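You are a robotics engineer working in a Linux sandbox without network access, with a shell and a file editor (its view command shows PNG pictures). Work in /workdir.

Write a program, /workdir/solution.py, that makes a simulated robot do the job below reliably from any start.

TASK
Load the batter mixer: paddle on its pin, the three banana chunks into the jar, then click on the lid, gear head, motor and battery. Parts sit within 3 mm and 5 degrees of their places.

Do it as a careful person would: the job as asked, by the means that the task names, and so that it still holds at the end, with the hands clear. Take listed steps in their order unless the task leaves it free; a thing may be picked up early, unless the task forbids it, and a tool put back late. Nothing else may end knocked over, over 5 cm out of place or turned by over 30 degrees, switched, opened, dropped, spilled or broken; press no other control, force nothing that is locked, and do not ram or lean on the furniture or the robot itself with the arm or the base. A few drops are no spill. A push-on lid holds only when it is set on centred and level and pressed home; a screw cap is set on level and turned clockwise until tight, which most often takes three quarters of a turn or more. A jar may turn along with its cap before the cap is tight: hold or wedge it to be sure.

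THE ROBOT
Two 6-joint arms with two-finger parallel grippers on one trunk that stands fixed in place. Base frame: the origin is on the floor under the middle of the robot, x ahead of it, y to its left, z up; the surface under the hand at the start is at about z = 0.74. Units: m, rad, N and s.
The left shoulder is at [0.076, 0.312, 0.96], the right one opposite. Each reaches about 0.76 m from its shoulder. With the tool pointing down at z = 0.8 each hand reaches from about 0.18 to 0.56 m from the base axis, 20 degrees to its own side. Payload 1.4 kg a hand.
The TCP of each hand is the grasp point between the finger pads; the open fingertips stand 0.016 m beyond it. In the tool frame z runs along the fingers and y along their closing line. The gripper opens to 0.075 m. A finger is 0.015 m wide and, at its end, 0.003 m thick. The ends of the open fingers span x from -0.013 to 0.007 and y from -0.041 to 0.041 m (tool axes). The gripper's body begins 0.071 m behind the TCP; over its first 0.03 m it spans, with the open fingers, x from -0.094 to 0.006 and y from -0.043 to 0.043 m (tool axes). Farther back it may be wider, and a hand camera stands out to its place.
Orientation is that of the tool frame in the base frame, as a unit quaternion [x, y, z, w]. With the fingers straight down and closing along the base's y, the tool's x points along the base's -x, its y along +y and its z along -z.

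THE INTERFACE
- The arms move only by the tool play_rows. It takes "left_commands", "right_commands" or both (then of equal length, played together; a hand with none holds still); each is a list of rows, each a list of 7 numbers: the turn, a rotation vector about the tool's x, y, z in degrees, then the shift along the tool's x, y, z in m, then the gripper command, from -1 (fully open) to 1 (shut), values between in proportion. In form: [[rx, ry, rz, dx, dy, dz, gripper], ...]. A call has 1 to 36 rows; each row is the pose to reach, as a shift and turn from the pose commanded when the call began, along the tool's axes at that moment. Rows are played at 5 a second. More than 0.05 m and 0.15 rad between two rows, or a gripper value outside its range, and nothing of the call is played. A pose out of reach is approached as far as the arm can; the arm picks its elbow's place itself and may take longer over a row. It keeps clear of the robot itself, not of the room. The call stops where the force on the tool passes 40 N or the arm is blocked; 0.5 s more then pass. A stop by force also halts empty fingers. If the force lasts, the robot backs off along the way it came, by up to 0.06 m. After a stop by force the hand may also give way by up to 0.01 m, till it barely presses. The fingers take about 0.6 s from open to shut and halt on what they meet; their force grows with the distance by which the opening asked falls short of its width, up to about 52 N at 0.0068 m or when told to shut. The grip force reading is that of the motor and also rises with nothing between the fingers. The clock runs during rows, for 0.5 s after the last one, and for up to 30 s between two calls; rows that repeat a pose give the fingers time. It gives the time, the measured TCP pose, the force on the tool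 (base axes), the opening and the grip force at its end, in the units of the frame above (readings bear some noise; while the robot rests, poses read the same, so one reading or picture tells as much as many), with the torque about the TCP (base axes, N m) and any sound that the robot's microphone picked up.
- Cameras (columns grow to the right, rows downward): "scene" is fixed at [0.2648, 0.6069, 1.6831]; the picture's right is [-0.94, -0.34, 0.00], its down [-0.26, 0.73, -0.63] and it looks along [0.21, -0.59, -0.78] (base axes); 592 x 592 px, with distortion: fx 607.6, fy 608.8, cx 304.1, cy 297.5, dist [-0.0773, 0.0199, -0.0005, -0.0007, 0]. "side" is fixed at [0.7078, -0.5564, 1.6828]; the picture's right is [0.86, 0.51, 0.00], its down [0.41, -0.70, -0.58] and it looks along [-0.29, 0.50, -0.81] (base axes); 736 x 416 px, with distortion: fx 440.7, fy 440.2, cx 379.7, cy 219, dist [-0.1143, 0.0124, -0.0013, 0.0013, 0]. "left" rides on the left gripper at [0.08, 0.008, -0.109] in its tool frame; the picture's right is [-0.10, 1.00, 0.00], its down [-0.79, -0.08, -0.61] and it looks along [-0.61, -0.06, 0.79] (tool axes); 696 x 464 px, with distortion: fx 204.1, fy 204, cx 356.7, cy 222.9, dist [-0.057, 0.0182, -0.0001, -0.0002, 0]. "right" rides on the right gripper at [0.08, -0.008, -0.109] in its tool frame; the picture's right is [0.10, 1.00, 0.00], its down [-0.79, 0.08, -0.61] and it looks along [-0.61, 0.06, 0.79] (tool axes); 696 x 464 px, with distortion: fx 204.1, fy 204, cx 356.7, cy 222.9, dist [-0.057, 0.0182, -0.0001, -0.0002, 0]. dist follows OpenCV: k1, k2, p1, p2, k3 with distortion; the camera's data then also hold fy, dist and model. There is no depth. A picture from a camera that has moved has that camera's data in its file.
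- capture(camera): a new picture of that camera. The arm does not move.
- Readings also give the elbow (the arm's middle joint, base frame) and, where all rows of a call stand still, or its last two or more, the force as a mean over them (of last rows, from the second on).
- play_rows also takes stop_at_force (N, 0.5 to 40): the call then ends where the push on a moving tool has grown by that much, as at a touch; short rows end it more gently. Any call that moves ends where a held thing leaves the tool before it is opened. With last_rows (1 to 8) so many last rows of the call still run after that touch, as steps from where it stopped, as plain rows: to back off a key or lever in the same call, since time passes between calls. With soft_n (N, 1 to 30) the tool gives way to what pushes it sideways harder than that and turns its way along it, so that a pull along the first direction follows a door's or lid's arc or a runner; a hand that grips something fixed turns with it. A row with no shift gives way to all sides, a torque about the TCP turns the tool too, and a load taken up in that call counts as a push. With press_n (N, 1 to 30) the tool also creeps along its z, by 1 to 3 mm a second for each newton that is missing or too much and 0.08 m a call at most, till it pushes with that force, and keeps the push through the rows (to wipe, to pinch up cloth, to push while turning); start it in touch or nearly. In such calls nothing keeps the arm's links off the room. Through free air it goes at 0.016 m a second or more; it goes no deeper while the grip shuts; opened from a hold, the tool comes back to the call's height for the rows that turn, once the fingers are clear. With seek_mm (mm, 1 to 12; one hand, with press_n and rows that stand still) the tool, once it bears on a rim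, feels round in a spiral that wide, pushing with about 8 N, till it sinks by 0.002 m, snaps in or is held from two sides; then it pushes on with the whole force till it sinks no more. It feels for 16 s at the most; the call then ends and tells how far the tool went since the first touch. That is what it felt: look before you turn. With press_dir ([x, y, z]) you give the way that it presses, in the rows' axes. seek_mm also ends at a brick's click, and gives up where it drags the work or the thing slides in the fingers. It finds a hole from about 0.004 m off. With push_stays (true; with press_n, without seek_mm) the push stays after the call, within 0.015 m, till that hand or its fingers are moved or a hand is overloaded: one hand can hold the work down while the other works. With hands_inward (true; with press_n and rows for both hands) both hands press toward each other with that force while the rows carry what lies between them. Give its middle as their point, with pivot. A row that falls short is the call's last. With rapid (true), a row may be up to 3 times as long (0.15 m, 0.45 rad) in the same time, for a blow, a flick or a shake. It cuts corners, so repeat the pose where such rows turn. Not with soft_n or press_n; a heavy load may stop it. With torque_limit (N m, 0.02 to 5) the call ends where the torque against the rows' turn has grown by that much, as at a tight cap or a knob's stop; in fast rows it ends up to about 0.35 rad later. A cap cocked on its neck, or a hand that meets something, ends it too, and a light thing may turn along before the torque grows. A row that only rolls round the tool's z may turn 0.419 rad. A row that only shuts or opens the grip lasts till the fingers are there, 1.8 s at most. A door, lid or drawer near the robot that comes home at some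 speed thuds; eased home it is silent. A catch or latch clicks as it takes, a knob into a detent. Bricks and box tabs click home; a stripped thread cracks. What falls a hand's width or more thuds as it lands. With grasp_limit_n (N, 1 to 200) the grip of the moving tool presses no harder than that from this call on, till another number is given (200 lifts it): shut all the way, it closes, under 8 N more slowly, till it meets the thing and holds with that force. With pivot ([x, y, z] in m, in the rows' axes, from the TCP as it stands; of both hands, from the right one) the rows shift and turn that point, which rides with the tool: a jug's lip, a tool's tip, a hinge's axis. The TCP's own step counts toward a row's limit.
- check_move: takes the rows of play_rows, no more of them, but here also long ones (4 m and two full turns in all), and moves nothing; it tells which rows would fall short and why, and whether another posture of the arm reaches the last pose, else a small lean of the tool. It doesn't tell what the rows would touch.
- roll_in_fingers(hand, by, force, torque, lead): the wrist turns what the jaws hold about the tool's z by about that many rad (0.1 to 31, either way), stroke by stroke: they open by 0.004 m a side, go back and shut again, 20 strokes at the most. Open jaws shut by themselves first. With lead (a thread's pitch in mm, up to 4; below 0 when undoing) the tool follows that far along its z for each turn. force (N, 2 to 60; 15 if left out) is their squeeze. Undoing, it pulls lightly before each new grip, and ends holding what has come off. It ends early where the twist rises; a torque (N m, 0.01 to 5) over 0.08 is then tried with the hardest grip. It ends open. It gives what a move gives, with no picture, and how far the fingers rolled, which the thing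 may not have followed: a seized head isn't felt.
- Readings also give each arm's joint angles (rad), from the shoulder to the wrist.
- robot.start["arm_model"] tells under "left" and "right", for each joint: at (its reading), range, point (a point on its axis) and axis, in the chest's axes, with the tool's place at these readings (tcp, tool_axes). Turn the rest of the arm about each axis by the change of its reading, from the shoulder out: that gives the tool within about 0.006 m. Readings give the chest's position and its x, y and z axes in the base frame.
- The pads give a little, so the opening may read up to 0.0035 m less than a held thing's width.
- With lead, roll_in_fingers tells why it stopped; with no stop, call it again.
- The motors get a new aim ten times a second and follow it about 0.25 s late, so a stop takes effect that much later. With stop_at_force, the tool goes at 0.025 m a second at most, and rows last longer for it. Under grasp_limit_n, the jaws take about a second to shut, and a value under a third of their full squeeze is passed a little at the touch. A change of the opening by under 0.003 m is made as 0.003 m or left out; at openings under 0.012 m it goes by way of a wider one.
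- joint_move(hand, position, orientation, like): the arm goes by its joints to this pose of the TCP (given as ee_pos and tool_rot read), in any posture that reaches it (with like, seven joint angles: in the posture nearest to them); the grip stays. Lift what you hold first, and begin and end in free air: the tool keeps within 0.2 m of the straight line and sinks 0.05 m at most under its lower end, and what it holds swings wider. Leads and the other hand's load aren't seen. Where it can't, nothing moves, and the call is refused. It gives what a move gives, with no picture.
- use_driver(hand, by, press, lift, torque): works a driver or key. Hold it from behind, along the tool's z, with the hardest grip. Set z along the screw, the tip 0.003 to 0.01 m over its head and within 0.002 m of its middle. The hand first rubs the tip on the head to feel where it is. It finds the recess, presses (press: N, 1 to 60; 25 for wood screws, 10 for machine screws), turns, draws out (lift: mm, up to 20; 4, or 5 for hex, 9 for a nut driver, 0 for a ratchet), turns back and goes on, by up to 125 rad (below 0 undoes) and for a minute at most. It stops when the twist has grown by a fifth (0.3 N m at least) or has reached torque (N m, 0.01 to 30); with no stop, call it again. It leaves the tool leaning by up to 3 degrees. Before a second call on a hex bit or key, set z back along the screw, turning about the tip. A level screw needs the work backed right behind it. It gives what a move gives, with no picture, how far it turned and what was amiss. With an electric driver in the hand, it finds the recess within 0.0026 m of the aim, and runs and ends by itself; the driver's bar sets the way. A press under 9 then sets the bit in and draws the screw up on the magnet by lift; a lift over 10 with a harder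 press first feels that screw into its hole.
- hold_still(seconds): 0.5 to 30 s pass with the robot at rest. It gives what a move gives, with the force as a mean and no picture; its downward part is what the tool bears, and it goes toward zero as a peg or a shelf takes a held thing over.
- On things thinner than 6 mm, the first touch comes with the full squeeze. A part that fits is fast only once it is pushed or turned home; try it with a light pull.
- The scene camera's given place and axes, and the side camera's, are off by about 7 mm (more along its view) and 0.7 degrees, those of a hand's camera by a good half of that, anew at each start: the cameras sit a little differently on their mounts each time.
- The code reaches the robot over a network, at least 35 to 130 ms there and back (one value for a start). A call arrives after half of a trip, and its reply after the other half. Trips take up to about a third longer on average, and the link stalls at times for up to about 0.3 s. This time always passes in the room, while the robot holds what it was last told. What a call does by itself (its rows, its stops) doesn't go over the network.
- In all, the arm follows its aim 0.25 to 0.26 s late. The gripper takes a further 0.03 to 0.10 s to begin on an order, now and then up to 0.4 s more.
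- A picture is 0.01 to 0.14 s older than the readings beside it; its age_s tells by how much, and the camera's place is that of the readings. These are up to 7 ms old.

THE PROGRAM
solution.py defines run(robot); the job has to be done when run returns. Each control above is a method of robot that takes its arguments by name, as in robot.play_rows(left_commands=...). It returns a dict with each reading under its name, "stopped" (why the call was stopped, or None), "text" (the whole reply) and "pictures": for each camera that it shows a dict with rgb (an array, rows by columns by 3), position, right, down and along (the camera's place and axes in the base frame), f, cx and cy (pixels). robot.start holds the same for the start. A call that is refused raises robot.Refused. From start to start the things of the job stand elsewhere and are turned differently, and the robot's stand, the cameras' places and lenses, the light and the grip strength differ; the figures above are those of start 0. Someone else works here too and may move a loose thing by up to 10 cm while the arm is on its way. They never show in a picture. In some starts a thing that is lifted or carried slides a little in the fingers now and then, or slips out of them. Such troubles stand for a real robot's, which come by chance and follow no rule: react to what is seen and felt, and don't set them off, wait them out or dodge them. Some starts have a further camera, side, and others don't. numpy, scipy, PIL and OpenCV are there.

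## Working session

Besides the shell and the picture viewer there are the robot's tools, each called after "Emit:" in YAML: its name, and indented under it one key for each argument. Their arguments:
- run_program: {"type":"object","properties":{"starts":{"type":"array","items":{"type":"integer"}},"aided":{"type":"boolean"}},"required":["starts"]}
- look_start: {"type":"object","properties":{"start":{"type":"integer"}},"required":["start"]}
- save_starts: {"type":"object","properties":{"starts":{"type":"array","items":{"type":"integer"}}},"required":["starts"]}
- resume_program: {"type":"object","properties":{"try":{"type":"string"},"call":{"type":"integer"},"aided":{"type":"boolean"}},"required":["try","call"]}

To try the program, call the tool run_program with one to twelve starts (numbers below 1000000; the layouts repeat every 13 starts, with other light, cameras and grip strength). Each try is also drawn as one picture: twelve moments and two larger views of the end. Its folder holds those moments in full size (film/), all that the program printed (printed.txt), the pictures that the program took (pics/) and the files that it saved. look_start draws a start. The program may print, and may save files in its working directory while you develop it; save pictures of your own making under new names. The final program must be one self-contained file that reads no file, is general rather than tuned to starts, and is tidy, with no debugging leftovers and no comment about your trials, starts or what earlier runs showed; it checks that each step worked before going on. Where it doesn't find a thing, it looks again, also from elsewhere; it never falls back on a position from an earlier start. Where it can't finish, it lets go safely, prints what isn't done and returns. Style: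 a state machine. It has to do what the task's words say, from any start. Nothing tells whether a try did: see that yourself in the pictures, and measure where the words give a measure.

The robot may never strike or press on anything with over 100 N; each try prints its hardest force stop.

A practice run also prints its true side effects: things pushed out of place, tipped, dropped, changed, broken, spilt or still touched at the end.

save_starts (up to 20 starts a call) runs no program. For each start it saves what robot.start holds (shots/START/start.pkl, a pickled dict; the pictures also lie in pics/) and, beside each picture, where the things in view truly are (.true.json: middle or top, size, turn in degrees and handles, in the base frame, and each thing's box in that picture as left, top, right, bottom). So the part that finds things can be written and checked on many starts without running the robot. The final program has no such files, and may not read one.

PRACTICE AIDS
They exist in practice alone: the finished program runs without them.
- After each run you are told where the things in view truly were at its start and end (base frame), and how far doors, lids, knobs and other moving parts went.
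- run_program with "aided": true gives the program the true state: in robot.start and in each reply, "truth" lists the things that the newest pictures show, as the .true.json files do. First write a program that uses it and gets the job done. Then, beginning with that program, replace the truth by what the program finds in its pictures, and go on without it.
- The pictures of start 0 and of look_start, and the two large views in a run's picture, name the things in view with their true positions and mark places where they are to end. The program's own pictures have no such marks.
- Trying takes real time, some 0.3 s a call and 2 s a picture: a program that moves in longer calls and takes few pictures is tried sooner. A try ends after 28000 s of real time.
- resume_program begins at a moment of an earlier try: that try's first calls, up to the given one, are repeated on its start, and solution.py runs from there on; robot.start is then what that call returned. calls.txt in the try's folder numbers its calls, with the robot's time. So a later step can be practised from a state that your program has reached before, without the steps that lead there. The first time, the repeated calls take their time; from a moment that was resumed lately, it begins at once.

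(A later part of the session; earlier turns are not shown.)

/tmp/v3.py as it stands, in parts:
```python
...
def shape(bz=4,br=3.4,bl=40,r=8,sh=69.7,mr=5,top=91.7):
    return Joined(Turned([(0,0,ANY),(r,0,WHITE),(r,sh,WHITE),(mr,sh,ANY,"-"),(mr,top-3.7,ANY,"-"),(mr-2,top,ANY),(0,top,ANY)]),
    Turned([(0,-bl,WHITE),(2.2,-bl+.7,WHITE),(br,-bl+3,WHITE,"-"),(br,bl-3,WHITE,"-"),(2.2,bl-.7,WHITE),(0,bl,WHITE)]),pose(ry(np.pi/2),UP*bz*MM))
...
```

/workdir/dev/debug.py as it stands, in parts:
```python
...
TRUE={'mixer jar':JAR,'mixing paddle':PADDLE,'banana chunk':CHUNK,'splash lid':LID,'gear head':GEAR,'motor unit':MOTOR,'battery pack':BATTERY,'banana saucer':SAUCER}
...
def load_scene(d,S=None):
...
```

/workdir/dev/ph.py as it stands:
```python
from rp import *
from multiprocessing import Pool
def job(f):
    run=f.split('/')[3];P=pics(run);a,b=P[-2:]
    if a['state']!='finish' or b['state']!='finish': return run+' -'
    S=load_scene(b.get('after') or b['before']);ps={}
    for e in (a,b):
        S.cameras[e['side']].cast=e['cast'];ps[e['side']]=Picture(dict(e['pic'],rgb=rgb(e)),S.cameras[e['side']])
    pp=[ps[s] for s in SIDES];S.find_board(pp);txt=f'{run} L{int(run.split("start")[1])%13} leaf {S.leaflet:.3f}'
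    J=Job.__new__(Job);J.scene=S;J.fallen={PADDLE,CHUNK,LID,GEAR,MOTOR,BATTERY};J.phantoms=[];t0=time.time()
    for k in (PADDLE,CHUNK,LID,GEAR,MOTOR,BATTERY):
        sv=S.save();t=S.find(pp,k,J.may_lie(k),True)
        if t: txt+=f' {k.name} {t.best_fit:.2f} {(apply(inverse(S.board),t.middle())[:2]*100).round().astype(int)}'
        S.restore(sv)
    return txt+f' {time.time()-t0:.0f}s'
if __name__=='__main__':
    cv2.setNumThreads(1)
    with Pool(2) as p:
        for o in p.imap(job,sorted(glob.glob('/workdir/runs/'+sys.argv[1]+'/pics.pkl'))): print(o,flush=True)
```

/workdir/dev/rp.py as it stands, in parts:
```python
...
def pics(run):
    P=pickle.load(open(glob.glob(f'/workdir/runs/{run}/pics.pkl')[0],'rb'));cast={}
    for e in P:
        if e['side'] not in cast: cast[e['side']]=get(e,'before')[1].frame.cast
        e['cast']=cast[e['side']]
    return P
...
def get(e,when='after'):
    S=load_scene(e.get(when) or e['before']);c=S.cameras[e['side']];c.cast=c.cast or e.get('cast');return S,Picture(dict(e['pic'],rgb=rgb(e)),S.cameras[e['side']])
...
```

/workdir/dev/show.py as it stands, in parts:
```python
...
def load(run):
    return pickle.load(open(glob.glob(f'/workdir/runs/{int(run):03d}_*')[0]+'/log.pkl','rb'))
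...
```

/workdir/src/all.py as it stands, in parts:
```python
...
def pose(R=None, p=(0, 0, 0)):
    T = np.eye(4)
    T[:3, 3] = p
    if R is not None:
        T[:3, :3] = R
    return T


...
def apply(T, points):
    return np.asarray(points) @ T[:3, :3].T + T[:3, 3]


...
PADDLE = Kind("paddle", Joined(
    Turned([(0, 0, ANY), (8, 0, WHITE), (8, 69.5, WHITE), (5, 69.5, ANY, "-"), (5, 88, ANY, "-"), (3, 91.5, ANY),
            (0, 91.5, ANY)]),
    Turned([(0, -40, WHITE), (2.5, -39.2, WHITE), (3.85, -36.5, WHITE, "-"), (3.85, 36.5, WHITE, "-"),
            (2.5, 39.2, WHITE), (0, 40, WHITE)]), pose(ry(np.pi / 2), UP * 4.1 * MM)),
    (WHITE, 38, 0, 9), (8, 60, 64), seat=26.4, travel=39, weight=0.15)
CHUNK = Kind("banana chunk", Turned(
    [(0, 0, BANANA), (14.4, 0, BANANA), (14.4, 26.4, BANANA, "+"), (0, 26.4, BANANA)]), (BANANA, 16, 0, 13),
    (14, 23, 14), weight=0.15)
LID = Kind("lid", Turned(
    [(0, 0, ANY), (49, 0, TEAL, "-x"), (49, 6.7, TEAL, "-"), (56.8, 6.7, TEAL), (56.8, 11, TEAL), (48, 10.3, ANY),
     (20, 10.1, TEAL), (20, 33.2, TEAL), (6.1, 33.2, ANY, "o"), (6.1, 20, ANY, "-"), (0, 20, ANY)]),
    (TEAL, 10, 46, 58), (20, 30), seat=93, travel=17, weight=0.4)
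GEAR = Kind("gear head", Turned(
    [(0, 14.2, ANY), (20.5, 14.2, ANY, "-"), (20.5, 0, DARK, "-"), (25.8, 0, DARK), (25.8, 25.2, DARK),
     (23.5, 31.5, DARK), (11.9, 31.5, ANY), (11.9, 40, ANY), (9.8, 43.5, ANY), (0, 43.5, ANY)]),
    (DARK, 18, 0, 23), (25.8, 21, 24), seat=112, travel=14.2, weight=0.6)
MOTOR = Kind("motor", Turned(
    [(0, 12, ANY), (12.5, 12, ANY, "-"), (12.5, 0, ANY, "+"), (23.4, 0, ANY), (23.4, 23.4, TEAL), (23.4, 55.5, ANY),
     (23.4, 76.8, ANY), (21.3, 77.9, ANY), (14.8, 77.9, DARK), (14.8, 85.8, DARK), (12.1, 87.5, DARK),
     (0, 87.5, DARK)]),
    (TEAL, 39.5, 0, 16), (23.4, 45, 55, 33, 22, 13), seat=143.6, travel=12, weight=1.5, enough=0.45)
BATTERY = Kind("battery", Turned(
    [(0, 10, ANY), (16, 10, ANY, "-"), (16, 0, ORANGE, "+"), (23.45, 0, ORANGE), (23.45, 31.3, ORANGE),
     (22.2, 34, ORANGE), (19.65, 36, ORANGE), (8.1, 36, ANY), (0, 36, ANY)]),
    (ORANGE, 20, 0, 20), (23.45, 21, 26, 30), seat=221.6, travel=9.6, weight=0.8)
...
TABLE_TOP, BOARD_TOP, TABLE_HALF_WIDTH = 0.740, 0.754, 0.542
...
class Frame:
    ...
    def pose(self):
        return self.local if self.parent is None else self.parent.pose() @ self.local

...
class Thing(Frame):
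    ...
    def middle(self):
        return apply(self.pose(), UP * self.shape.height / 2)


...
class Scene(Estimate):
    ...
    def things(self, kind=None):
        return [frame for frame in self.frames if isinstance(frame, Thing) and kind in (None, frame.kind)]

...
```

View /tmp/s.png

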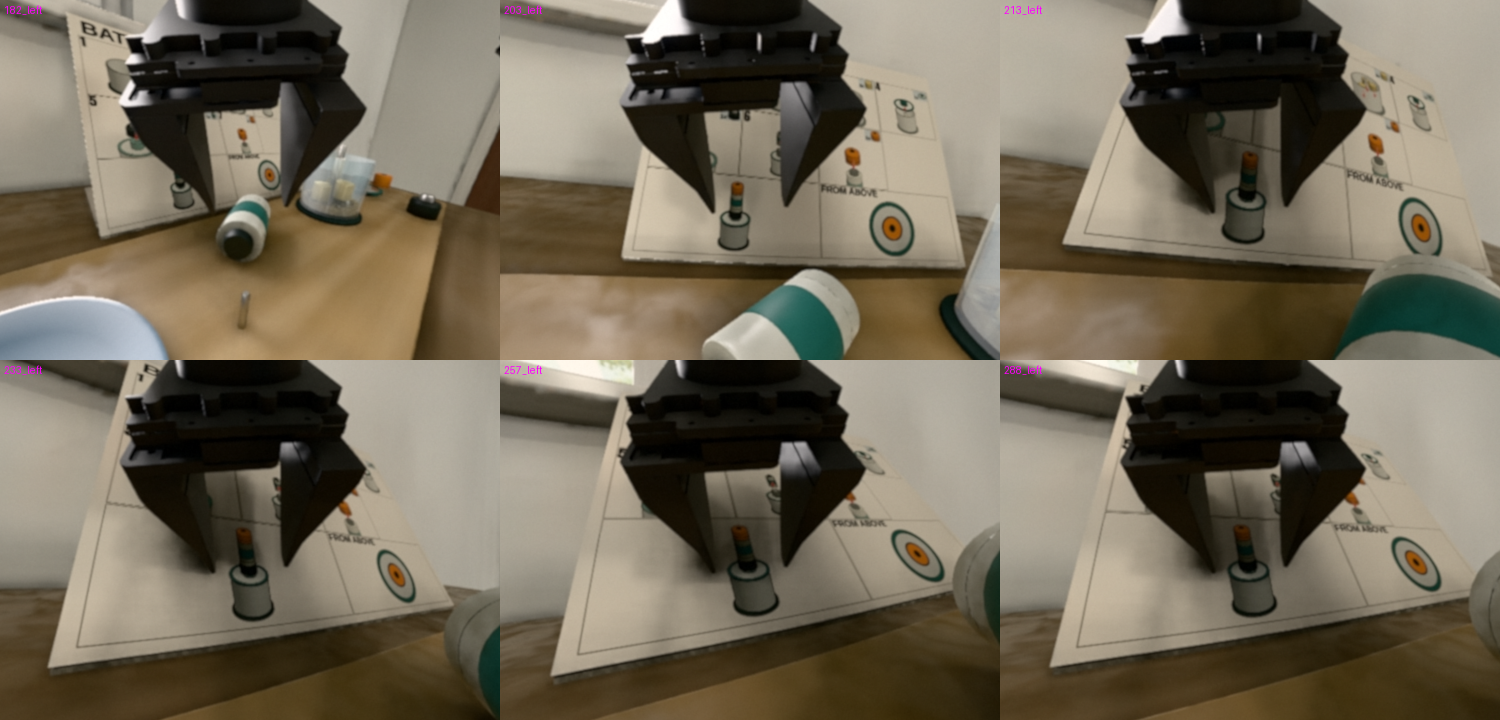

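```bash
cd /workdir/dev; python3 - <<'E'
s=open('ph.py').read()
s=s.replace("astype(int)}'","astype(int)} z{(apply(t.pose(),t.shape.skin)[:,2].min()-BOARD_TOP)*1000:.0f}'")
s=s.replace("(PADDLE,CHUNK,LID,GEAR,MOTOR,BATTERY):\n","(PADDLE,CHUNK,MOTOR):\n")
open('ph.py','w').write(s)
E
cat > hz.py <<'E'
from rp import *
out={}
for f in sorted(glob.glob('/workdir/runs/0[34][0-9]_*/pics.pkl')):
    run=f.split('/')[3]
    if run<'036': continue
    for e in pickle.load(open(f,'rb')):
        if e['state'] not in('survey','approach','recover','choose') or 'after' not in e: continue
        S=load_scene(e['after'])
        for t in S.things():
            c=[x for x in e['truth'] if TRUE.get(x['name']) is t.kind and np.linalg.norm(t.middle()-x['centre'])<.04]
            if c and t.parent is None: out.setdefault(t.kind.name,{}).setdefault(run,[]).append((apply(t.pose(),t.shape.skin)[:,2].min()-BOARD_TOP)*1000)
for k,v in out.items(): print(k,[(r,round(max(z))) for r,z in sorted(v.items(),key=lambda e:-max(e[1]))[:5]])
E
export OMP_NUM_THREADS=1; timeout 200 python3 hz.py; timeout 370 python3 ph.py '04[246]_*'
```

```text
jar [('038_start279', 1), ('044_start5284', 1), ('038_start271', 0), ('037_start201', 0), ('046_start513', 0)]
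saucer [('044_start5284', 1), ('037_start208', 1), ('037_start209', 1), ('046_start513', 1), ('038_start270', 1)]
lid [('044_start5284', 1), ('041_start300', 1), ('042_start404', 1), ('038_start264', 1), ('038_start270', 1)]
motor [('044_start5284', 16), ('042_start411', 2), ('046_start502', 1), ('042_start415', 1), ('038_start271', 1)]
battery [('038_start261', 3), ('046_start506', 3), ('042_start415', 2), ('046_start500', 2), ('037_start25', 2)]
gear head [('042_start405', 3), ('044_start5340', 1), ('041_start305', 1), ('046_start504', 1), ('038_start270', 1)]
paddle [('038_start271', 1), ('046_start502', 1), ('037_start24', 1), ('041_start301', 1), ('037_start21', 1)]
banana chunk [('044_start5284', 9), ('038_start271', 8), ('037_start208', 8), ('046_start504', 7), ('041_start270', 7)]
042_start403 L0 leaf 0.034 banana chunk 0.52 [10  5] z-3 9s
042_start404 L1 leaf 0.062 paddle 0.71 [12  5] z-9 banana chunk 0.52 [14 -9] z-12 9s
042_start405 L2 leaf 0.042 paddle 0.51 [13  2] z-8 banana chunk 0.62 [14 16] z17 10s
042_start406 L3 leaf -0.006 banana chunk 0.65 [14  6] z-16 10s
042_start407 L4 leaf 0.020 banana chunk 0.52 [ 10 -11] z-2 motor 0.51 [11  3] z-1 9s
042_start408 L5 leaf 0.002 paddle 0.56 [ 6 -1] z-1 banana chunk 0.60 [14 -2] z-8 10s
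042_start409 L6 leaf 0.022 motor 0.45 [ 13 -10] z-8 10s
042_start410 L7 leaf 0.004 paddle 0.57 [-17  32] z-14 banana chunk 0.51 [13  0] z-11 9s
042_start411 L8 leaf 0.024 paddle 0.55 [14 24] z-17 banana chunk 0.57 [11 -5] z0 9s
042_start412 L9 leaf 0.100 paddle 0.55 [ 6 13] z-0 banana chunk 0.54 [-14 -24] z-14 10s
042_start413 L10 leaf 0.030 banana chunk 0.69 [13  7] z-7 motor 0.47 [-4  0] z18 9s
042_start415 L12 leaf 0.040 paddle 0.53 [10 -3] z-4 banana chunk 0.56 [-13 -38] z-13 10s
044_start5228 L2 leaf 0.032 paddle 0.56 [-7 38] z-1 9s
044_start5284 L6 leaf 0.016 paddle 0.61 [5 0] z-0 banana chunk 0.58 [ 7 28] z-3 motor 0.47 [ 14 -10] z-16 9s
044_start5326 L9 leaf 0.106 banana chunk 0.56 [13  5] z7 motor 0.56 [14  3] z-11 10s
044_start5340 L10 leaf 0.032 banana chunk 0.65 [10  8] z-1 9s
046_start500 L6 leaf 0.000 paddle 0.54 [  6 -11] z-0 banana chunk 0.65 [ 9 -5] z-1 motor 0.46 [ 11 -13] z4 10s
046_start501 L7 leaf -0.022 paddle 0.66 [ 2 -6] z-5 banana chunk 0.53 [ 7 35] z-1 10s
046_start502 L8 leaf 0.030 paddle 0.60 [4 4] z-0 banana chunk 0.62 [  7 -33] z0 9s
046_start503 L9 leaf 0.104 10s
046_start504 L10 leaf 0.032 banana chunk 0.57 [13  7] z-9 motor 0.51 [ 13 -11] z-6 9s
046_start505 L11 leaf -0.018 banana chunk 0.60 [14 11] z17 motor 0.50 [ 14 -13] z-16 9s
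046_start506 L12 leaf 0.044 paddle 0.55 [10 -3] z-9 8s
046_start507 L0 leaf 0.004 paddle 0.61 [ 7 -1] z-0 banana chunk 0.68 [13  7] z-9 9s
046_start508 L1 leaf 0.046 banana chunk 0.67 [14 16] z13 8s
046_start510 L3 leaf -0.014 paddle 0.53 [ 14 -18] z-11 motor 0.53 [ 14 -14] z-16 8s
046_start511 L4 leaf 0.052 paddle 0.55 [ 11 -11] z-1 banana chunk 0.61 [ 8 35] z-4 motor 0.61 [9 6] z-2 8s
046_start513 L6 leaf 0.020 paddle 0.58 [ 14 -15] z-7 banana chunk 0.50 [-11  32] z9 8s
```

```bash
cd /workdir; ls; wc -l solution.py src/p*.py; cmp solution.py /tmp/final_b.py && echo same; cat src/p[0-9]*.py | cmp - solution.py && echo src_same
```

```text
__pycache__
dev
pics
runs
shots
solution.py
src
start0
  2290 solution.py
   153 src/p1_math.py
   309 src/p2_shapes.py
   580 src/p3_vision.py
   251 src/p4_motion.py
   390 src/p5_plan.py
   607 src/p6_task.py
  4580 total
same
src_same
```

```bash
cd /workdir; cat src/p6_task.py
```

```text
# ---------------------------------------------------------------- the job

STEPS = (PADDLE, CHUNK, CHUNK, CHUNK, LID, GEAR, MOTOR, BATTERY)
SEARCH_ORDER = (JAR, LID, MOTOR, BATTERY, GEAR, SAUCER, PADDLE, CHUNK)
LOOKOUTS = ((30, 0.36, 0.96, 32), (-22, 0.36, 0.96, 30), (5, 0.45, 0.95, 25), (0, 0.27, 1.0, 0), (45, 0.27, 1.0, 5),
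            (-40, 0.27, 1.0, 5))
NEAR, FARTHEST = 0.33, 0.72
PRESSES, HELD_PRESS = (6, 11, 16, 20, 24, 28, 33), 14
JAR_INSIDE = np.array([(x, y, 42 * MM) for x, y in square(46 * MM, 3 * MM) if np.hypot(x, y) < 46 * MM])
ALLOWANCES = (0, 0, 1.3, -1.3, 2.5, -2.5)
MOST_SETBACKS, MOST_APPROACHES = 8, 16


class Job:
    """A state machine: each state is a method that returns the next one, or None at the end."""

    def __init__(self, robot):
        self.body = Body(robot)
        self.scene, self.arms = self.body.scene, self.body.arms
        self.arm = self.arms["left"]
        self.steps, self.drops, self.fallen, self.phantoms, self.tried = list(STEPS), [], set(), [], {}
        self.thing = self.pick = self.origin = self.home = self.handle = self.shift = None
        self.setbacks = self.approaches = self.misses = self.regrips = self.unproven = 0
        self.jar_shifted = self.searched_in_vain = False

    def run(self):
        state = self.survey
        while state:
            try:
                state = state()
            except (Setback, ValueError) as setback:
                print(f"Setback: {setback}")
                self.setbacks += 1
                if state == self.give_up:
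                    return
                state = self.recover if self.setbacks <= MOST_SETBACKS else self.give_up

    # ------------------------------------------------------------ getting about

    @property
    def helper(self):
        return self.arms[OTHER[self.arm.side]]

    def travel(self, arm, goal):
        if abs(goal - arm.joints).max() > 2 * DEG:
            path = Room(self.scene, arm.side, arm.width).route(arm.joints, goal)
            if path is None:
                raise Setback(f"no free way for the {arm.side} arm")
            arm.follow(path, 0.5 if arm.weight else 0.8)

    def travel_to(self, arm, T):
        goal = solve_joints(arm.side, T)
        if np.isnan(goal).any():
            raise Setback(f"out of the {arm.side} arm's reach")
        self.travel(arm, goal)

    def park(self, *arms):
        for arm in arms:
            self.travel(arm, PARKED[arm.side])

    def back_off(self):
        self.arm.go(stand_off(self.arm.pose()), pace=0.4)

    def get_clear(self):
        """Draw the hand out of where it is: straight up with a load, else backward and up."""
        arm, T = self.arm, self.arm.pose()
        room = Room(self.scene, arm.side, arm.width)
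        way = UP * 60 * MM if self.holds() else (stand_off(T) - T)[:3, 3]
        paths = [straight(arm.side, T, shifted(T, share * way)) for share in (0, 0.4, 0.7, 1, 1.4, 1.8)]
        paths = [path for path in paths if path is not None]
        if paths:
            arm.follow(max(paths, key=lambda path: min(room.slack(path[-1]), 12 * MM)), 0.2)

    # ------------------------------------------------------------ finding things

    @property
    def jar(self):
        return self.scene.one(JAR)

    def loose(self, *kinds):
        return [thing for thing in self.scene.things() if thing.parent is None and thing.kind in kinds]

    def missing(self):
        wanted = self.steps + [JAR]
        return [kind for kind in SEARCH_ORDER if len(self.scene.things(kind)) < wanted.count(kind)]

    def both_pictures(self):
        return [self.body.picture(arm.side) for arm in (self.arm, self.helper)]

    def look(self, side, but=None):
        """Take a picture, place the camera by the things at rest in it, and follow up those that have been moved."""
        picture = self.body.picture(side)
        eye = picture.frame.pose()[:3, 3]
        for thing in self.loose(*SEARCH_ORDER):
            distance = np.linalg.norm(thing.middle() - eye)
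            if thing is not but and distance < SIGHT and self.scene.refit(picture, thing) == 0 and distance < NEAR:
                self.scene.find_again([picture], thing)
        return picture

    def may_lie(self, kind):
        """A test of the places where a kind of thing is to be looked for."""
        board, saucer = self.scene.board, self.scene.one(SAUCER)

        def allowed(grid):
            if kind is CHUNK and saucer and kind not in self.fallen:
                free = within(saucer.middle(), 70 * MM)(grid)
            elif board is None:
                free = grid[..., 0] < FARTHEST
            else:
                across, along = np.moveaxis((grid - board[:2, 3]) @ board[:2, :2], -1, 0)
                beside_leaflet = abs(along - self.scene.leaflet) > LEAFLET_HALF_WIDTH + 30 * MM
                free = (across < BOARD_SIZE[0] + 25 * MM) | (beside_leaflet & (kind in self.fallen))
            for phantom in self.phantoms:
                free = free & ~(within(phantom.middle(), 25 * MM)(grid) & (phantom.kind is kind))
            return free

        return allowed

    def dismiss(self, thing):
        """Give a sighting up; after a faint one, the thing is looked for elsewhere first."""
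        self.scene.remove(thing)
        if thing.best_fit < PLAIN_SIGHT:
            self.phantoms.append(thing)

    def gather(self, pictures, kinds):
        """Look in pictures for what is missing. What has fallen has to show plainly, till a search has been in vain."""
        scene = self.scene
        for kind in kinds:
            while kind in self.missing() or (kind is SAUCER and CHUNK in self.missing() and not scene.one(SAUCER)):
                saved = scene.save()
                thing = scene.find(pictures, kind, self.may_lie(kind), kind in self.fallen)
                if thing is None:
                    break
                for picture in pictures:
                    scene.refit(picture, thing)
                if kind in self.fallen and thing.best_fit < PLAIN_SIGHT and not self.searched_in_vain:
                    scene.restore(saved)
                    break

    def search(self, kinds):
        """Look from one place after another till nothing of some kinds is missing."""
        for view in (None, *LOOKOUTS):
            for side, arm in self.arms.items():
                if not set(kinds) & set(self.missing()):
                    return
                goal = PARKED[side] if view is None else lookout(side, *view)
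                self.park(self.arms[OTHER[side]])
                if Room(self.scene, side, OPENING).slack(goal) > 10 * MM:
                    self.travel(arm, goal)
                    self.gather([self.look(side)], SEARCH_ORDER)

    # ------------------------------------------------------------ checks

    def holds(self):
        return bool(self.thing) and self.thing.parent is self.arm.tool and self.arm.grips()

    def check_hold(self, picture, doubt=1.0):
        """Measure how the thing lies in the fingers, where it may have slid or swung. Returns whether it shows."""
        scene, thing, T = self.scene, self.thing, self.arm.pose()
        if not self.holds():
            raise Setback(f"the {thing.kind.name} has left the fingers")
        saved, start, fits = scene.save(), thing.local, []
        for swing, spread in ((0, doubt), (0, 4), (15, 3), (-15, 3), (30, 3), (-30, 3), (50, 4), (-50, 4)):
            thing.local = pose(ry(swing * DEG)) @ start
            shift, tilt = spread * np.array([1.5, 0.3, 1.5]) * MM, spread * np.array([1, 2, 1]) * DEG
            scene.loosen(thing, shift, tilt, T[:3, 3], T[:3, :3])
            favour = 0.55 if swing else 0.85 if fits else 1
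            fits.append(((scene.refit(picture, thing, TRACKED) or 0) * favour, scene.save()))
            scene.restore(saved)
            if max(quality for quality, _ in fits) > (0.5 if len(fits) > 1 else 0.7):
                break
        quality, best = max(fits, key=lambda each: each[0])
        if quality:
            scene.restore(best)
        return quality > 0

    def check_jar(self, pictures):
        """Make sure of the jar's place. Returns how far it is from where it was thought to be."""
        if self.jar is None:
            raise Setback("no jar in sight")
        before = self.jar.pose()
        self.scene.loosen(self.jar, [1.5 * MM, 1.5 * MM, 0], 0)
        best = max([self.scene.refit(picture, self.jar, TRACKED) or 0 for picture in pictures])
        if best < JAR.enough and not self.scene.find_again(pictures, self.jar) and not best:
            raise Setback("the jar is not where it was")
        return np.linalg.norm((self.jar.pose() - before)[:3, 3])

    def measure(self, doubt=0.3):
        """Both cameras measure the held thing against the jar. Returns how far the jar has moved."""
        pictures = self.both_pictures()
        seen = self.check_hold(pictures[0], doubt)
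        moved, T = self.check_jar(pictures), self.arm.pose()
        self.scene.loosen(self.thing, [1.2 * MM, 0, 1.2 * MM], [0, 1.5 * DEG, 0], T[:3, 3], T[:3, :3])
        if not (self.scene.refit(pictures[1], self.thing, TRACKED) or seen):
            raise Setback(f"the {self.thing.kind.name} does not show between the fingers")
        return moved

    def jar_contents(self, picture):
        """The brightness with which the inside of the jar shows, point by point."""
        pixels = picture.project(apply(inverse(picture.frame.pose()) @ self.jar.pose(), JAR_INSIDE))
        yellow = picture.sample(picture.smooth, pixels[None])[0, :, :2].mean(axis=1)
        return np.log(yellow + 6) * picture.contains(pixels)

    def seat(self):
        return self.jar.pose() @ pose(p=UP * self.thing.kind.seat)

    def offset(self):
        """How far the thing's foot is beside and above its seat, and its tilt."""
        T = inverse(self.seat()) @ self.thing.pose()
        return np.hypot(*T[:2, 3]), T[2, 3], angle_between(T[:3, 2], UP)

    def check_seat(self, height, doubt):
        """Look for the released part at about some height over its seat. Returns whether it shows."""
        thing, pictures = self.thing, self.both_pictures()
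        self.check_jar(pictures)
        thing.local = pose(turn_between(thing.local[:3, 2], UP) @ thing.local[:3, :3], apply(self.seat(), UP * height))
        self.scene.loosen(thing, [2 * MM, 2 * MM, doubt], [2 * DEG, 2 * DEG, 6 * DEG])
        return any([self.scene.refit(picture, thing, TRACKED) for picture in pictures])

    # ------------------------------------------------------------ handling

    def tool_for(self, foot):
        """The tool pose that stands the held thing along the jar's axis, with its foot at a point."""
        T = self.thing.pose()
        return pose(turn_between(T[:3, 2], self.jar.pose()[:3, 2]) @ T[:3, :3], foot) @ inverse(self.thing.local)

    def hover(self, gap):
        """The tool pose with the held thing a gap short of entering, from which it comes to its seat level."""
        side, seat = self.arm.side, self.seat()[:3, 3]
        q = sunk(side, self.arm.line(self.tool_for(seat))[-1], seat, UP * self.thing.kind.travel)
        q[1] += gap / jacobian(side, q, seat)[2, 1]
        return forward(side, q)

    def reach_for(self, thing):
        """Bring the open fingers round a thing, looking to see that they are."""
        scene, arm = self.scene, self.arm
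        for _ in range(3):
            arm.go(thing.pose() @ self.pick.grasp, tolerance=1 * MM)
            scene.loosen(thing, [1.5 * MM, 1.5 * MM, 0], 0.3 * DEG, thing.middle())
            if not scene.refit(self.body.picture(arm.side), thing, GLIMPSED):
                raise Setback(f"the {thing.kind.name} is not between the fingers")
            if np.linalg.norm((thing.pose() @ self.pick.grasp - arm.pose())[:3, 3]) < 2.5 * MM:
                break

    def close_on(self, thing):
        """Shut the fingers on a thing, which lines its axis up between them."""
        arm, width = self.arm, 2 * thing.kind.grip_radius
        if thing.kind is CHUNK:
            arm.pinch(width - 0.3 * MM)
        else:
            arm.set_opening(0)
        if not (arm.grips() and -7 * MM < arm.width - width < 9 * MM):
            arm.set_opening(self.pick.opening)
            raise Setback(f"the fingers missed the {thing.kind.name}")
        self.scene.attach(thing, arm.tool)
        axis = thing.local[:3, 2]
        crossing = thing.local[:3, 3] - axis * (thing.local[:3, 3] @ axis)
        if arm.width < width + 1 * MM:
            between_pads = pose(turn_between(axis, axis * [1, 0, 1]), crossing * [1, 0, 1])
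            thing.local = between_pads @ shifted(thing.local, -crossing)

    def let_go(self, opening):
        self.arm.weight = 0
        self.scene.attach(self.thing, None)
        self.arm.set_opening(opening)

    def set_down(self):
        """Set the held thing down on a free place, or else where it was taken from."""
        arm, thing = self.arm, self.thing
        goal = Planner(self.scene, thing).stage_pose(arm.side) if self.jar else None
        place = self.origin if goal is None else goal @ thing.local
        self.travel_to(arm, lifted(place @ inverse(thing.local), lift_height(thing.kind)))
        self.check_hold(self.look(arm.side))
        self.lower_to(place)

    def lower_to(self, place):
        """Bring the held thing gently down on a place close by, and leave it there."""
        arm, thing, T = self.arm, self.thing, self.thing.pose()
        goal = pose(turn_between(T[:3, 2], place[:3, 2]) @ T[:3, :3], place[:3, 3]) @ inverse(thing.local)
        skin = apply(place, thing.kind.shape.skin)
        foot = np.append(skin[:, :2].mean(axis=0), skin[:, 2].min())
        arm.go(lifted(goal, 8 * MM), foot + UP * 8 * MM, 1.5 * MM)
        down = sunk(arm.side, arm.joints, thing.middle(), -UP * 11 * MM)
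        arm.glide(down, 6)
        arm.weight = 0
        arm.push(down, thing.middle(), [0.5, 0.5])
        self.let_go(OPENING)
        self.back_off()

    def move_mixer(self, place):
        """Carry the mixer by its topmost part to a place close by, and look where it has come to stand."""
        self.thing = self.jar
        self.reach_for(self.jar)
        self.jar_shifted = True
        self.close_on(self.jar)
        self.arm.weight = JAR.weight
        self.arm.go(lifted(self.arm.pose(), 10 * MM))
        self.lower_to(place)
        self.check_jar([self.body.picture(self.arm.side)])

    def next_step(self):
        self.steps.pop(0)
        self.thing, self.tried = None, {}
        self.setbacks = self.approaches = self.regrips = self.body.clicks = 0
        return self.choose

    # ------------------------------------------------------------ states

    def survey(self):
        for side, arm in self.arms.items():
            arm.hold_here()
            arm.follow([PARKED[side]])
        pictures = [self.body.picture(side) for side in SIDES]
        for side, picture in zip(SIDES, pictures):
            self.scene.align_camera(picture, side)
        self.gather(pictures, [JAR, SAUCER])
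        self.scene.find_board(pictures)
        self.gather(pictures, SEARCH_ORDER)
        self.search(SEARCH_ORDER)
        return self.choose

    def choose(self):
        if not self.steps:
            return self.finish
        kind = self.steps[0]
        if not (self.jar and self.loose(kind)):
            self.search([JAR, kind])
        if not (self.jar and self.loose(kind)):
            if self.jar and kind is CHUNK and self.unproven:
                print("A chunk that went down over the jar lies nowhere outside it.")
                self.unproven -= 1
                return self.next_step()
            self.fallen.add(kind)
            self.phantoms, self.searched_in_vain = [], True
            raise Setback(f"no {kind.name if self.jar else 'jar'} in sight")
        self.thing = min(self.loose(kind), key=lambda thing: thing.middle()[0])
        return self.approach

    def approach(self):
        scene, thing, kind = self.scene, self.thing, self.thing.kind
        self.approaches += 1
        failed = [T for setbacks, T in self.tried.items() if setbacks < self.setbacks]
        self.pick = Planner(scene, thing).pick(unlike=failed)
        if self.handle and not self.jar_shifted and (self.pick is None or self.pick.cost > CRAMPED):
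            self.shift = jar_shift(scene, thing, CRAMPED if self.pick else np.inf)
            if self.shift is not None:
                return self.make_room
        if self.pick is None or self.approaches > MOST_APPROACHES:
            self.dismiss(thing)
            raise Setback(f"no way to take up the {kind.name}")
        arm = self.arm = self.arms[self.pick.side]
        goal = self.tried[self.setbacks] = thing.pose() @ self.pick.grasp
        middle, axis = thing.middle(), thing.pose()[:3, 2]
        self.park(self.helper)
        arm.set_opening(self.pick.opening)
        self.travel_to(arm, stand_off(goal))
        picture = self.look(arm.side, thing)
        self.thing = scene.find_again([picture], thing, kind in self.fallen)
        if self.thing is None and self.setbacks > 2 and scene.refit(picture, thing, TRACKED):
            self.thing = thing
        if self.thing is None:
            self.dismiss(thing)
            raise Setback(f"the {kind.name} is not where it was")
        if (np.linalg.norm(self.thing.middle() - middle) > 12 * MM
                or angle_between(self.thing.pose()[:3, 2], axis) > 12 * DEG
                or np.linalg.norm((arm.pose() - stand_off(goal))[:3, 3]) > 18 * MM):
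            return self.approach
        pick = Planner(scene, self.thing).pick(arm.side, goal)
        if pick is None or pick.cost > self.pick.cost + 1:
            return self.approach
        self.pick = pick
        return self.grasp

    def make_room(self):
        """Shift the mixer a little where it bars the way to the next part, and back again if it went too far."""
        self.pick, self.arm = self.handle, self.arms[self.handle.side]
        self.park(self.helper)
        self.arm.set_opening(OPENING)
        self.travel_to(self.arm, stand_off(self.jar.pose() @ self.pick.grasp))
        self.check_jar([self.look(self.arm.side)])
        start = self.jar.pose()
        for _ in range(2):
            self.move_mixer(shifted(start, self.shift))
            if np.linalg.norm((self.jar.pose() - start)[:2, 3]) < JAR_SHIFT + 7 * MM:
                break
        return self.choose

    def grasp(self):
        scene, arm, thing, kind = self.scene, self.arm, self.thing, self.thing.kind
        self.reach_for(thing)
        self.origin = thing.pose()
        if kind is PADDLE and self.origin[2, 2] > 0.9 and not scene.one(PEG):
            scene.add(Thing(PEG, self.origin))
        self.close_on(thing)
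        arm.weight, self.searched_in_vain = kind.weight, False
        arm.go(lifted(arm.pose(), lift_height(kind)))
        self.check_hold(self.body.picture(arm.side))
        return self.carry

    def carry(self):
        if self.thing.kind is CHUNK:
            return self.drop
        goal = None if self.pick.staged else Planner(self.scene, self.thing).seat_pose(self.arm.side)
        if goal is None:
            return self.stage
        self.travel_to(self.arm, lifted(goal, clear_height(self.thing.kind)))
        return self.align

    def stage(self):
        self.set_down()
        self.fallen.add(self.thing.kind)
        return self.approach

    def drop(self):
        scene, arm, chunk = self.scene, self.arm, self.thing
        goal = drop_pose(scene, arm.side, chunk, self.drops)
        if goal is None:
            return self.stage
        place = inverse(self.jar.pose()) @ goal @ chunk.local
        self.travel_to(arm, lifted(goal, 65 * MM))
        pictures = self.both_pictures()
        self.check_hold(pictures[0])
        if self.check_jar(pictures) > 10 * MM:
            return self.drop
        before, goal = self.jar_contents(pictures[1]), self.jar.pose() @ place @ inverse(chunk.local)
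        arm.go(lifted(goal, 35 * MM), tolerance=1.5 * MM)
        arm.go(goal, tolerance=1.5 * MM)
        if not self.holds():
            raise Setback("the chunk has left the fingers")
        self.drops.append(apply(inverse(self.jar.pose()), chunk.middle()))
        self.let_go(2 * CHUNK.grip_radius + 8 * MM)
        scene.remove(chunk)
        arm.go(lifted(goal, 65 * MM))
        change = self.jar_contents(self.body.picture(self.helper.side)) - before
        if np.mean(abs(change - np.median(change)) > 0.1) > 0.05:
            return self.next_step()
        self.fallen.add(CHUNK)
        self.unproven += 1
        return self.choose

    def align(self):
        scene, arm, kind = self.scene, self.arm, self.thing.kind
        pictures = self.both_pictures()
        self.check_hold(pictures[0])
        if self.check_jar(pictures) > 15 * MM or self.offset()[2] > 12 * DEG:
            self.park(self.helper)
            return self.carry
        entry = apply(self.seat(), UP * kind.travel)
        postures = [arm.line(self.tool_for(foot))[-1] for foot in (entry, self.seat()[:3, 3])] + [arm.joints]
        view = vantage(scene, self.helper.side, entry, postures, entry - pictures[0].frame.pose()[:3, 3],
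                       26 if kind is PADDLE else 14)
        if view is not None:
            self.helper.set_opening(OPENING)
            self.travel(self.helper, view)
        foot = apply(self.seat(), UP * (clear_height(kind) - 5 * MM))
        arm.go(self.tool_for(foot), foot, 1.5 * MM)
        self.misses = 0
        return self.aim

    def aim(self):
        """Hold the thing just over its seat; after a miss, a little nearer or farther than it looks right."""
        arm = self.arm
        allowance = rz(bearing(arm.side, self.jar.middle()))[:, 0] * ALLOWANCES[self.misses] * MM
        for attempt in range(8):
            goal = shifted(self.hover(HOVER + (3 * MM if attempt == 0 else 0)), allowance)
            wanted, T = goal @ self.thing.local, self.thing.pose()
            way_down, miss = jacobian(arm.side, arm.joints, T[:3, 3])[:3, 1], (T - wanted)[:3, 3]
            miss -= way_down * miss[2] / way_down[2]
            if attempt > 1 and np.linalg.norm(miss) < 0.8 * MM and angle_between(T[:3, 2], wanted[:3, 2]) < 1.5 * DEG:
                break
            arm.go(goal, wanted[:3, 3], 0.5 * MM if attempt else 1 * MM)
            if self.measure() > 15 * MM:
                raise Setback("the jar has been moved")
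        return self.insert

    def insert(self):
        arm, kind = self.arm, self.thing.kind
        self.body.clicks, height, halts = 0, self.offset()[1], 0
        for _ in range(9):
            if height < kind.travel - 3 * MM or halts == 3:
                break
            arm.nudge(np.eye(6)[1] * 0.55 * DEG)
            before, height = height, self.offset()[1]
            halts = halts + 1 if before - height < 0.5 * MM and height < kind.travel + 2 * MM else 0
        if height > kind.travel - 2 * MM and kind is not BATTERY:
            self.misses += 1
            if self.misses == len(ALLOWANCES):
                raise Setback(f"the {kind.name} does not find its way in")
            arm.glide(arm.joints - np.eye(6)[1] * 0.8 * DEG, 3)
            return self.aim
        self.home = sunk(arm.side, arm.joints, self.thing.pose()[:3, 3], -UP * height)
        arm.glide(self.home, 2 + int(abs(height) / (2.5 * MM)))
        arm.push(self.home, self.seat()[:3, 3], [1, 1])
        self.measure()
        aside, height, _ = self.offset()
        if aside > (2.3 * MM if height > kind.travel - 3 * MM else 4 * MM):
            raise Setback(f"the {kind.name} did not go in")
        return self.press

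    def press(self):
        arm, kind, point = self.arm, self.thing.kind, self.seat()[:3, 3]
        for force in (3,) if kind is PADDLE else PRESSES:
            arm.push(self.home, point, [force - 2, force, force, force, min(force, HELD_PRESS), min(force, HELD_PRESS)])
            if self.body.clicks:
                break
        arm.weight = 0
        arm.push(self.home, point, min(force, HELD_PRESS) * np.array([0.7, 0.4, 0.2, 0.1, 0.04, 0.04]))
        if self.body.clicks:
            return self.release
        self.measure(1)
        if kind is PADDLE and self.offset()[1] < kind.travel / 2:
            return self.release
        if kind is not PADDLE and self.regrips < 2 and self.offset()[1] < kind.travel:
            return self.regrip
        arm.weight, self.regrips = kind.weight, 0
        raise Setback(f"the {kind.name} did not go home")

    def regrip(self):
        """Let a part that has not clicked, or has slipped, settle on its seat, and take hold of it anew."""
        thing, kind, grasp = self.thing, self.thing.kind, inverse(self.thing.local)
        self.regrips += 1
        self.let_go(kind.opening)
        if not self.check_seat(0 if kind is PADDLE else kind.travel / 2, 4 * MM):
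            self.scene.remove(thing)
            self.fallen.add(kind)
            raise Setback(f"the {kind.name} does not lie on its seat")
        T = thing.pose()
        self.arm.go(pose(turn_between(T[:3, 2], UP) @ T[:3, :3], T[:3, 3]) @ grasp, tolerance=0.7 * MM)
        self.close_on(thing)
        self.measure(1)
        self.misses = 0
        return self.insert

    def release(self):
        if self.body.clicks:
            self.handle = self.pick._replace(grasp=inverse(self.jar.pose()) @ self.tool_for(self.seat()[:3, 3]))
        self.let_go(self.thing.kind.opening)
        self.back_off()
        return self.inspect

    def inspect(self):
        """A part is home if it has clicked, or if it has no catch and shows in its place."""
        thing, seen = self.thing, self.check_seat(0, 2 * MM)
        if not (self.body.clicks or (seen and np.hypot(*self.offset()[:2]) < 6 * MM)):
            raise Setback(f"the {thing.kind.name} does not sit in its place")
        self.scene.join(thing)
        self.next_step()
        self.park(self.helper, self.arm)
        self.scene.find_board([self.look(side) for side in SIDES])
        return self.choose

    def recover(self):
        """Get clear of whatever went wrong, and look everything over again."""
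        scene, arm, thing = self.scene, self.arm, self.thing
        if scene.board is None:
            return self.survey
        if self.setbacks > 1:
            self.fallen.update(self.steps[:1])
        known = thing in scene.things()
        aside = self.offset()[0] if known and self.jar and thing is not self.jar else np.inf
        clicked = self.body.clicks and aside < 6 * MM
        if known and thing.parent is arm.tool:
            if clicked or thing is self.jar:
                self.let_go(OPENING)
            elif not self.holds():
                if aside < 12 * MM and thing.kind is not CHUNK:
                    return self.regrip
                self.unproven += thing.kind is CHUNK and aside < JAR.shape.radius + 30 * MM
                self.fallen.add(thing.kind)
                scene.remove(thing)
                arm.weight = 0
        self.get_clear()
        self.park(self.helper, arm)
        if clicked:
            return self.inspect
        pictures = [self.body.picture(side) for side in SIDES]
        for each in self.loose(*SEARCH_ORDER):
            fits = [scene.refit(picture, each) for picture in pictures
                    if np.linalg.norm(each.middle() - picture.frame.pose()[:3, 3]) < SIGHT]
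            if 0 in fits and not any(fits) and not scene.find_again(pictures, each):
                scene.remove(each)
        if not self.holds():
            scene.find_board(pictures)
        self.gather(pictures, SEARCH_ORDER)
        self.search(SEARCH_ORDER)
        if not self.holds():
            return self.choose
        self.check_hold(self.body.picture(arm.side))
        return self.stage if self.setbacks % 3 == 0 or not self.jar else self.carry

    def finish(self):
        self.park(self.helper, self.arm)
        self.check_jar(self.both_pictures())
        print("The mixer is loaded and put together.")

    def give_up(self):
        print("Not done: " + (", ".join(kind.name for kind in self.steps) or "the last look at the mixer"))
        self.get_clear()
        if self.holds():
            self.set_down()
        self.park(self.helper, self.arm)


def run(robot):
    Job(robot).run()
```

```bash
cd /workdir; ls runs | tail -15; d=$(ls -d runs/047*6099*); echo $d; cat $d/printed.txt; wc -l $d/calls.txt; sed -n 120,150p $d/calls.txt | cut -c1-160; cat dev/cold.py; cat dev/dp2.py
```

```text
046_start510
046_start511
046_start513
047_start6099
047_start6100
047_start6114
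047_start6128
047_start6142
047_start6156
047_start6170
047_start6184
047_start6198
047_start6212
047_start6226
047_start6240
runs/047_start6099
Setback: no way to take up the banana chunk
Setback: no way to take up the banana chunk
Setback: the banana chunk is not between the fingers
Setback: the left arm fell short
Setback: the banana chunk is not between the fingers
Setback: the banana chunk is not between the fingers
Setback: the left arm fell short
Setback: no way to take up the banana chunk
Setback: no way to take up the banana chunk
Not done: banana chunk, lid, gear head, motor, battery
312 runs/047_start6099/calls.txt
120 168.0 s play_rows
121 168.0 s capture
122 171.3 s play_rows
123 172.3 s play_rows
124 173.2 s play_rows
125 173.3 s capture
126 174.3 s play_rows
127 175.3 s play_rows
128 176.6 s play_rows
129 177.3 s play_rows
130 179.1 s play_rows
131 179.1 s capture
132 185.5 s play_rows
133 185.6 s capture
134 185.7 s capture
135 187.8 s play_rows
136 188.7 s play_rows
137 190.7 s play_rows
138 191.6 s play_rows
139 192.8 s play_rows
140 195.2 s play_rows
141 195.2 s capture
142 199.3 s play_rows
143 199.3 s capture
144 200.8 s capture
145 204.9 s play_rows
146 205.0 s capture
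147 209.0 s play_rows
148 209.8 s joint_move
149 212.1 s play_rows
150 212.2 s capture

_init=Job.__init__
def init(self,robot):
    _init(self,robot);self.steps=[BATTERY];self.fallen={BATTERY}
    for k in (PADDLE,LID,GEAR,MOTOR): self.scene.mixer=Joined(self.scene.mixer,k.shape.first if k is PADDLE else k.shape,pose(p=UP*k.seat))
Job.__init__=init
import pickle,numpy as np
D=pickle.load(open('/tmp/dp.pkl','rb'));np.set_printoptions(precision=3,suppress=True,linewidth=190)
for name,lay in (('42',[1]),('42,50',[1,2]),('34-50',[0,1,2]),('34-58',[0,1,2,3])):
  for t in (.1,.15,.2):
    r={0:[],1:[]}
    for run,i,pos,c in D:
        c=c[lay][...,:2].mean(axis=-1).ravel();r[pos].append(np.mean(abs(c-np.median(c))>t))
    print(name,t,'pos',len(r[1]),np.sort(r[1])[:6],'neg',len(r[0]),np.percentile(r[0],[25,50,75,90]))
```

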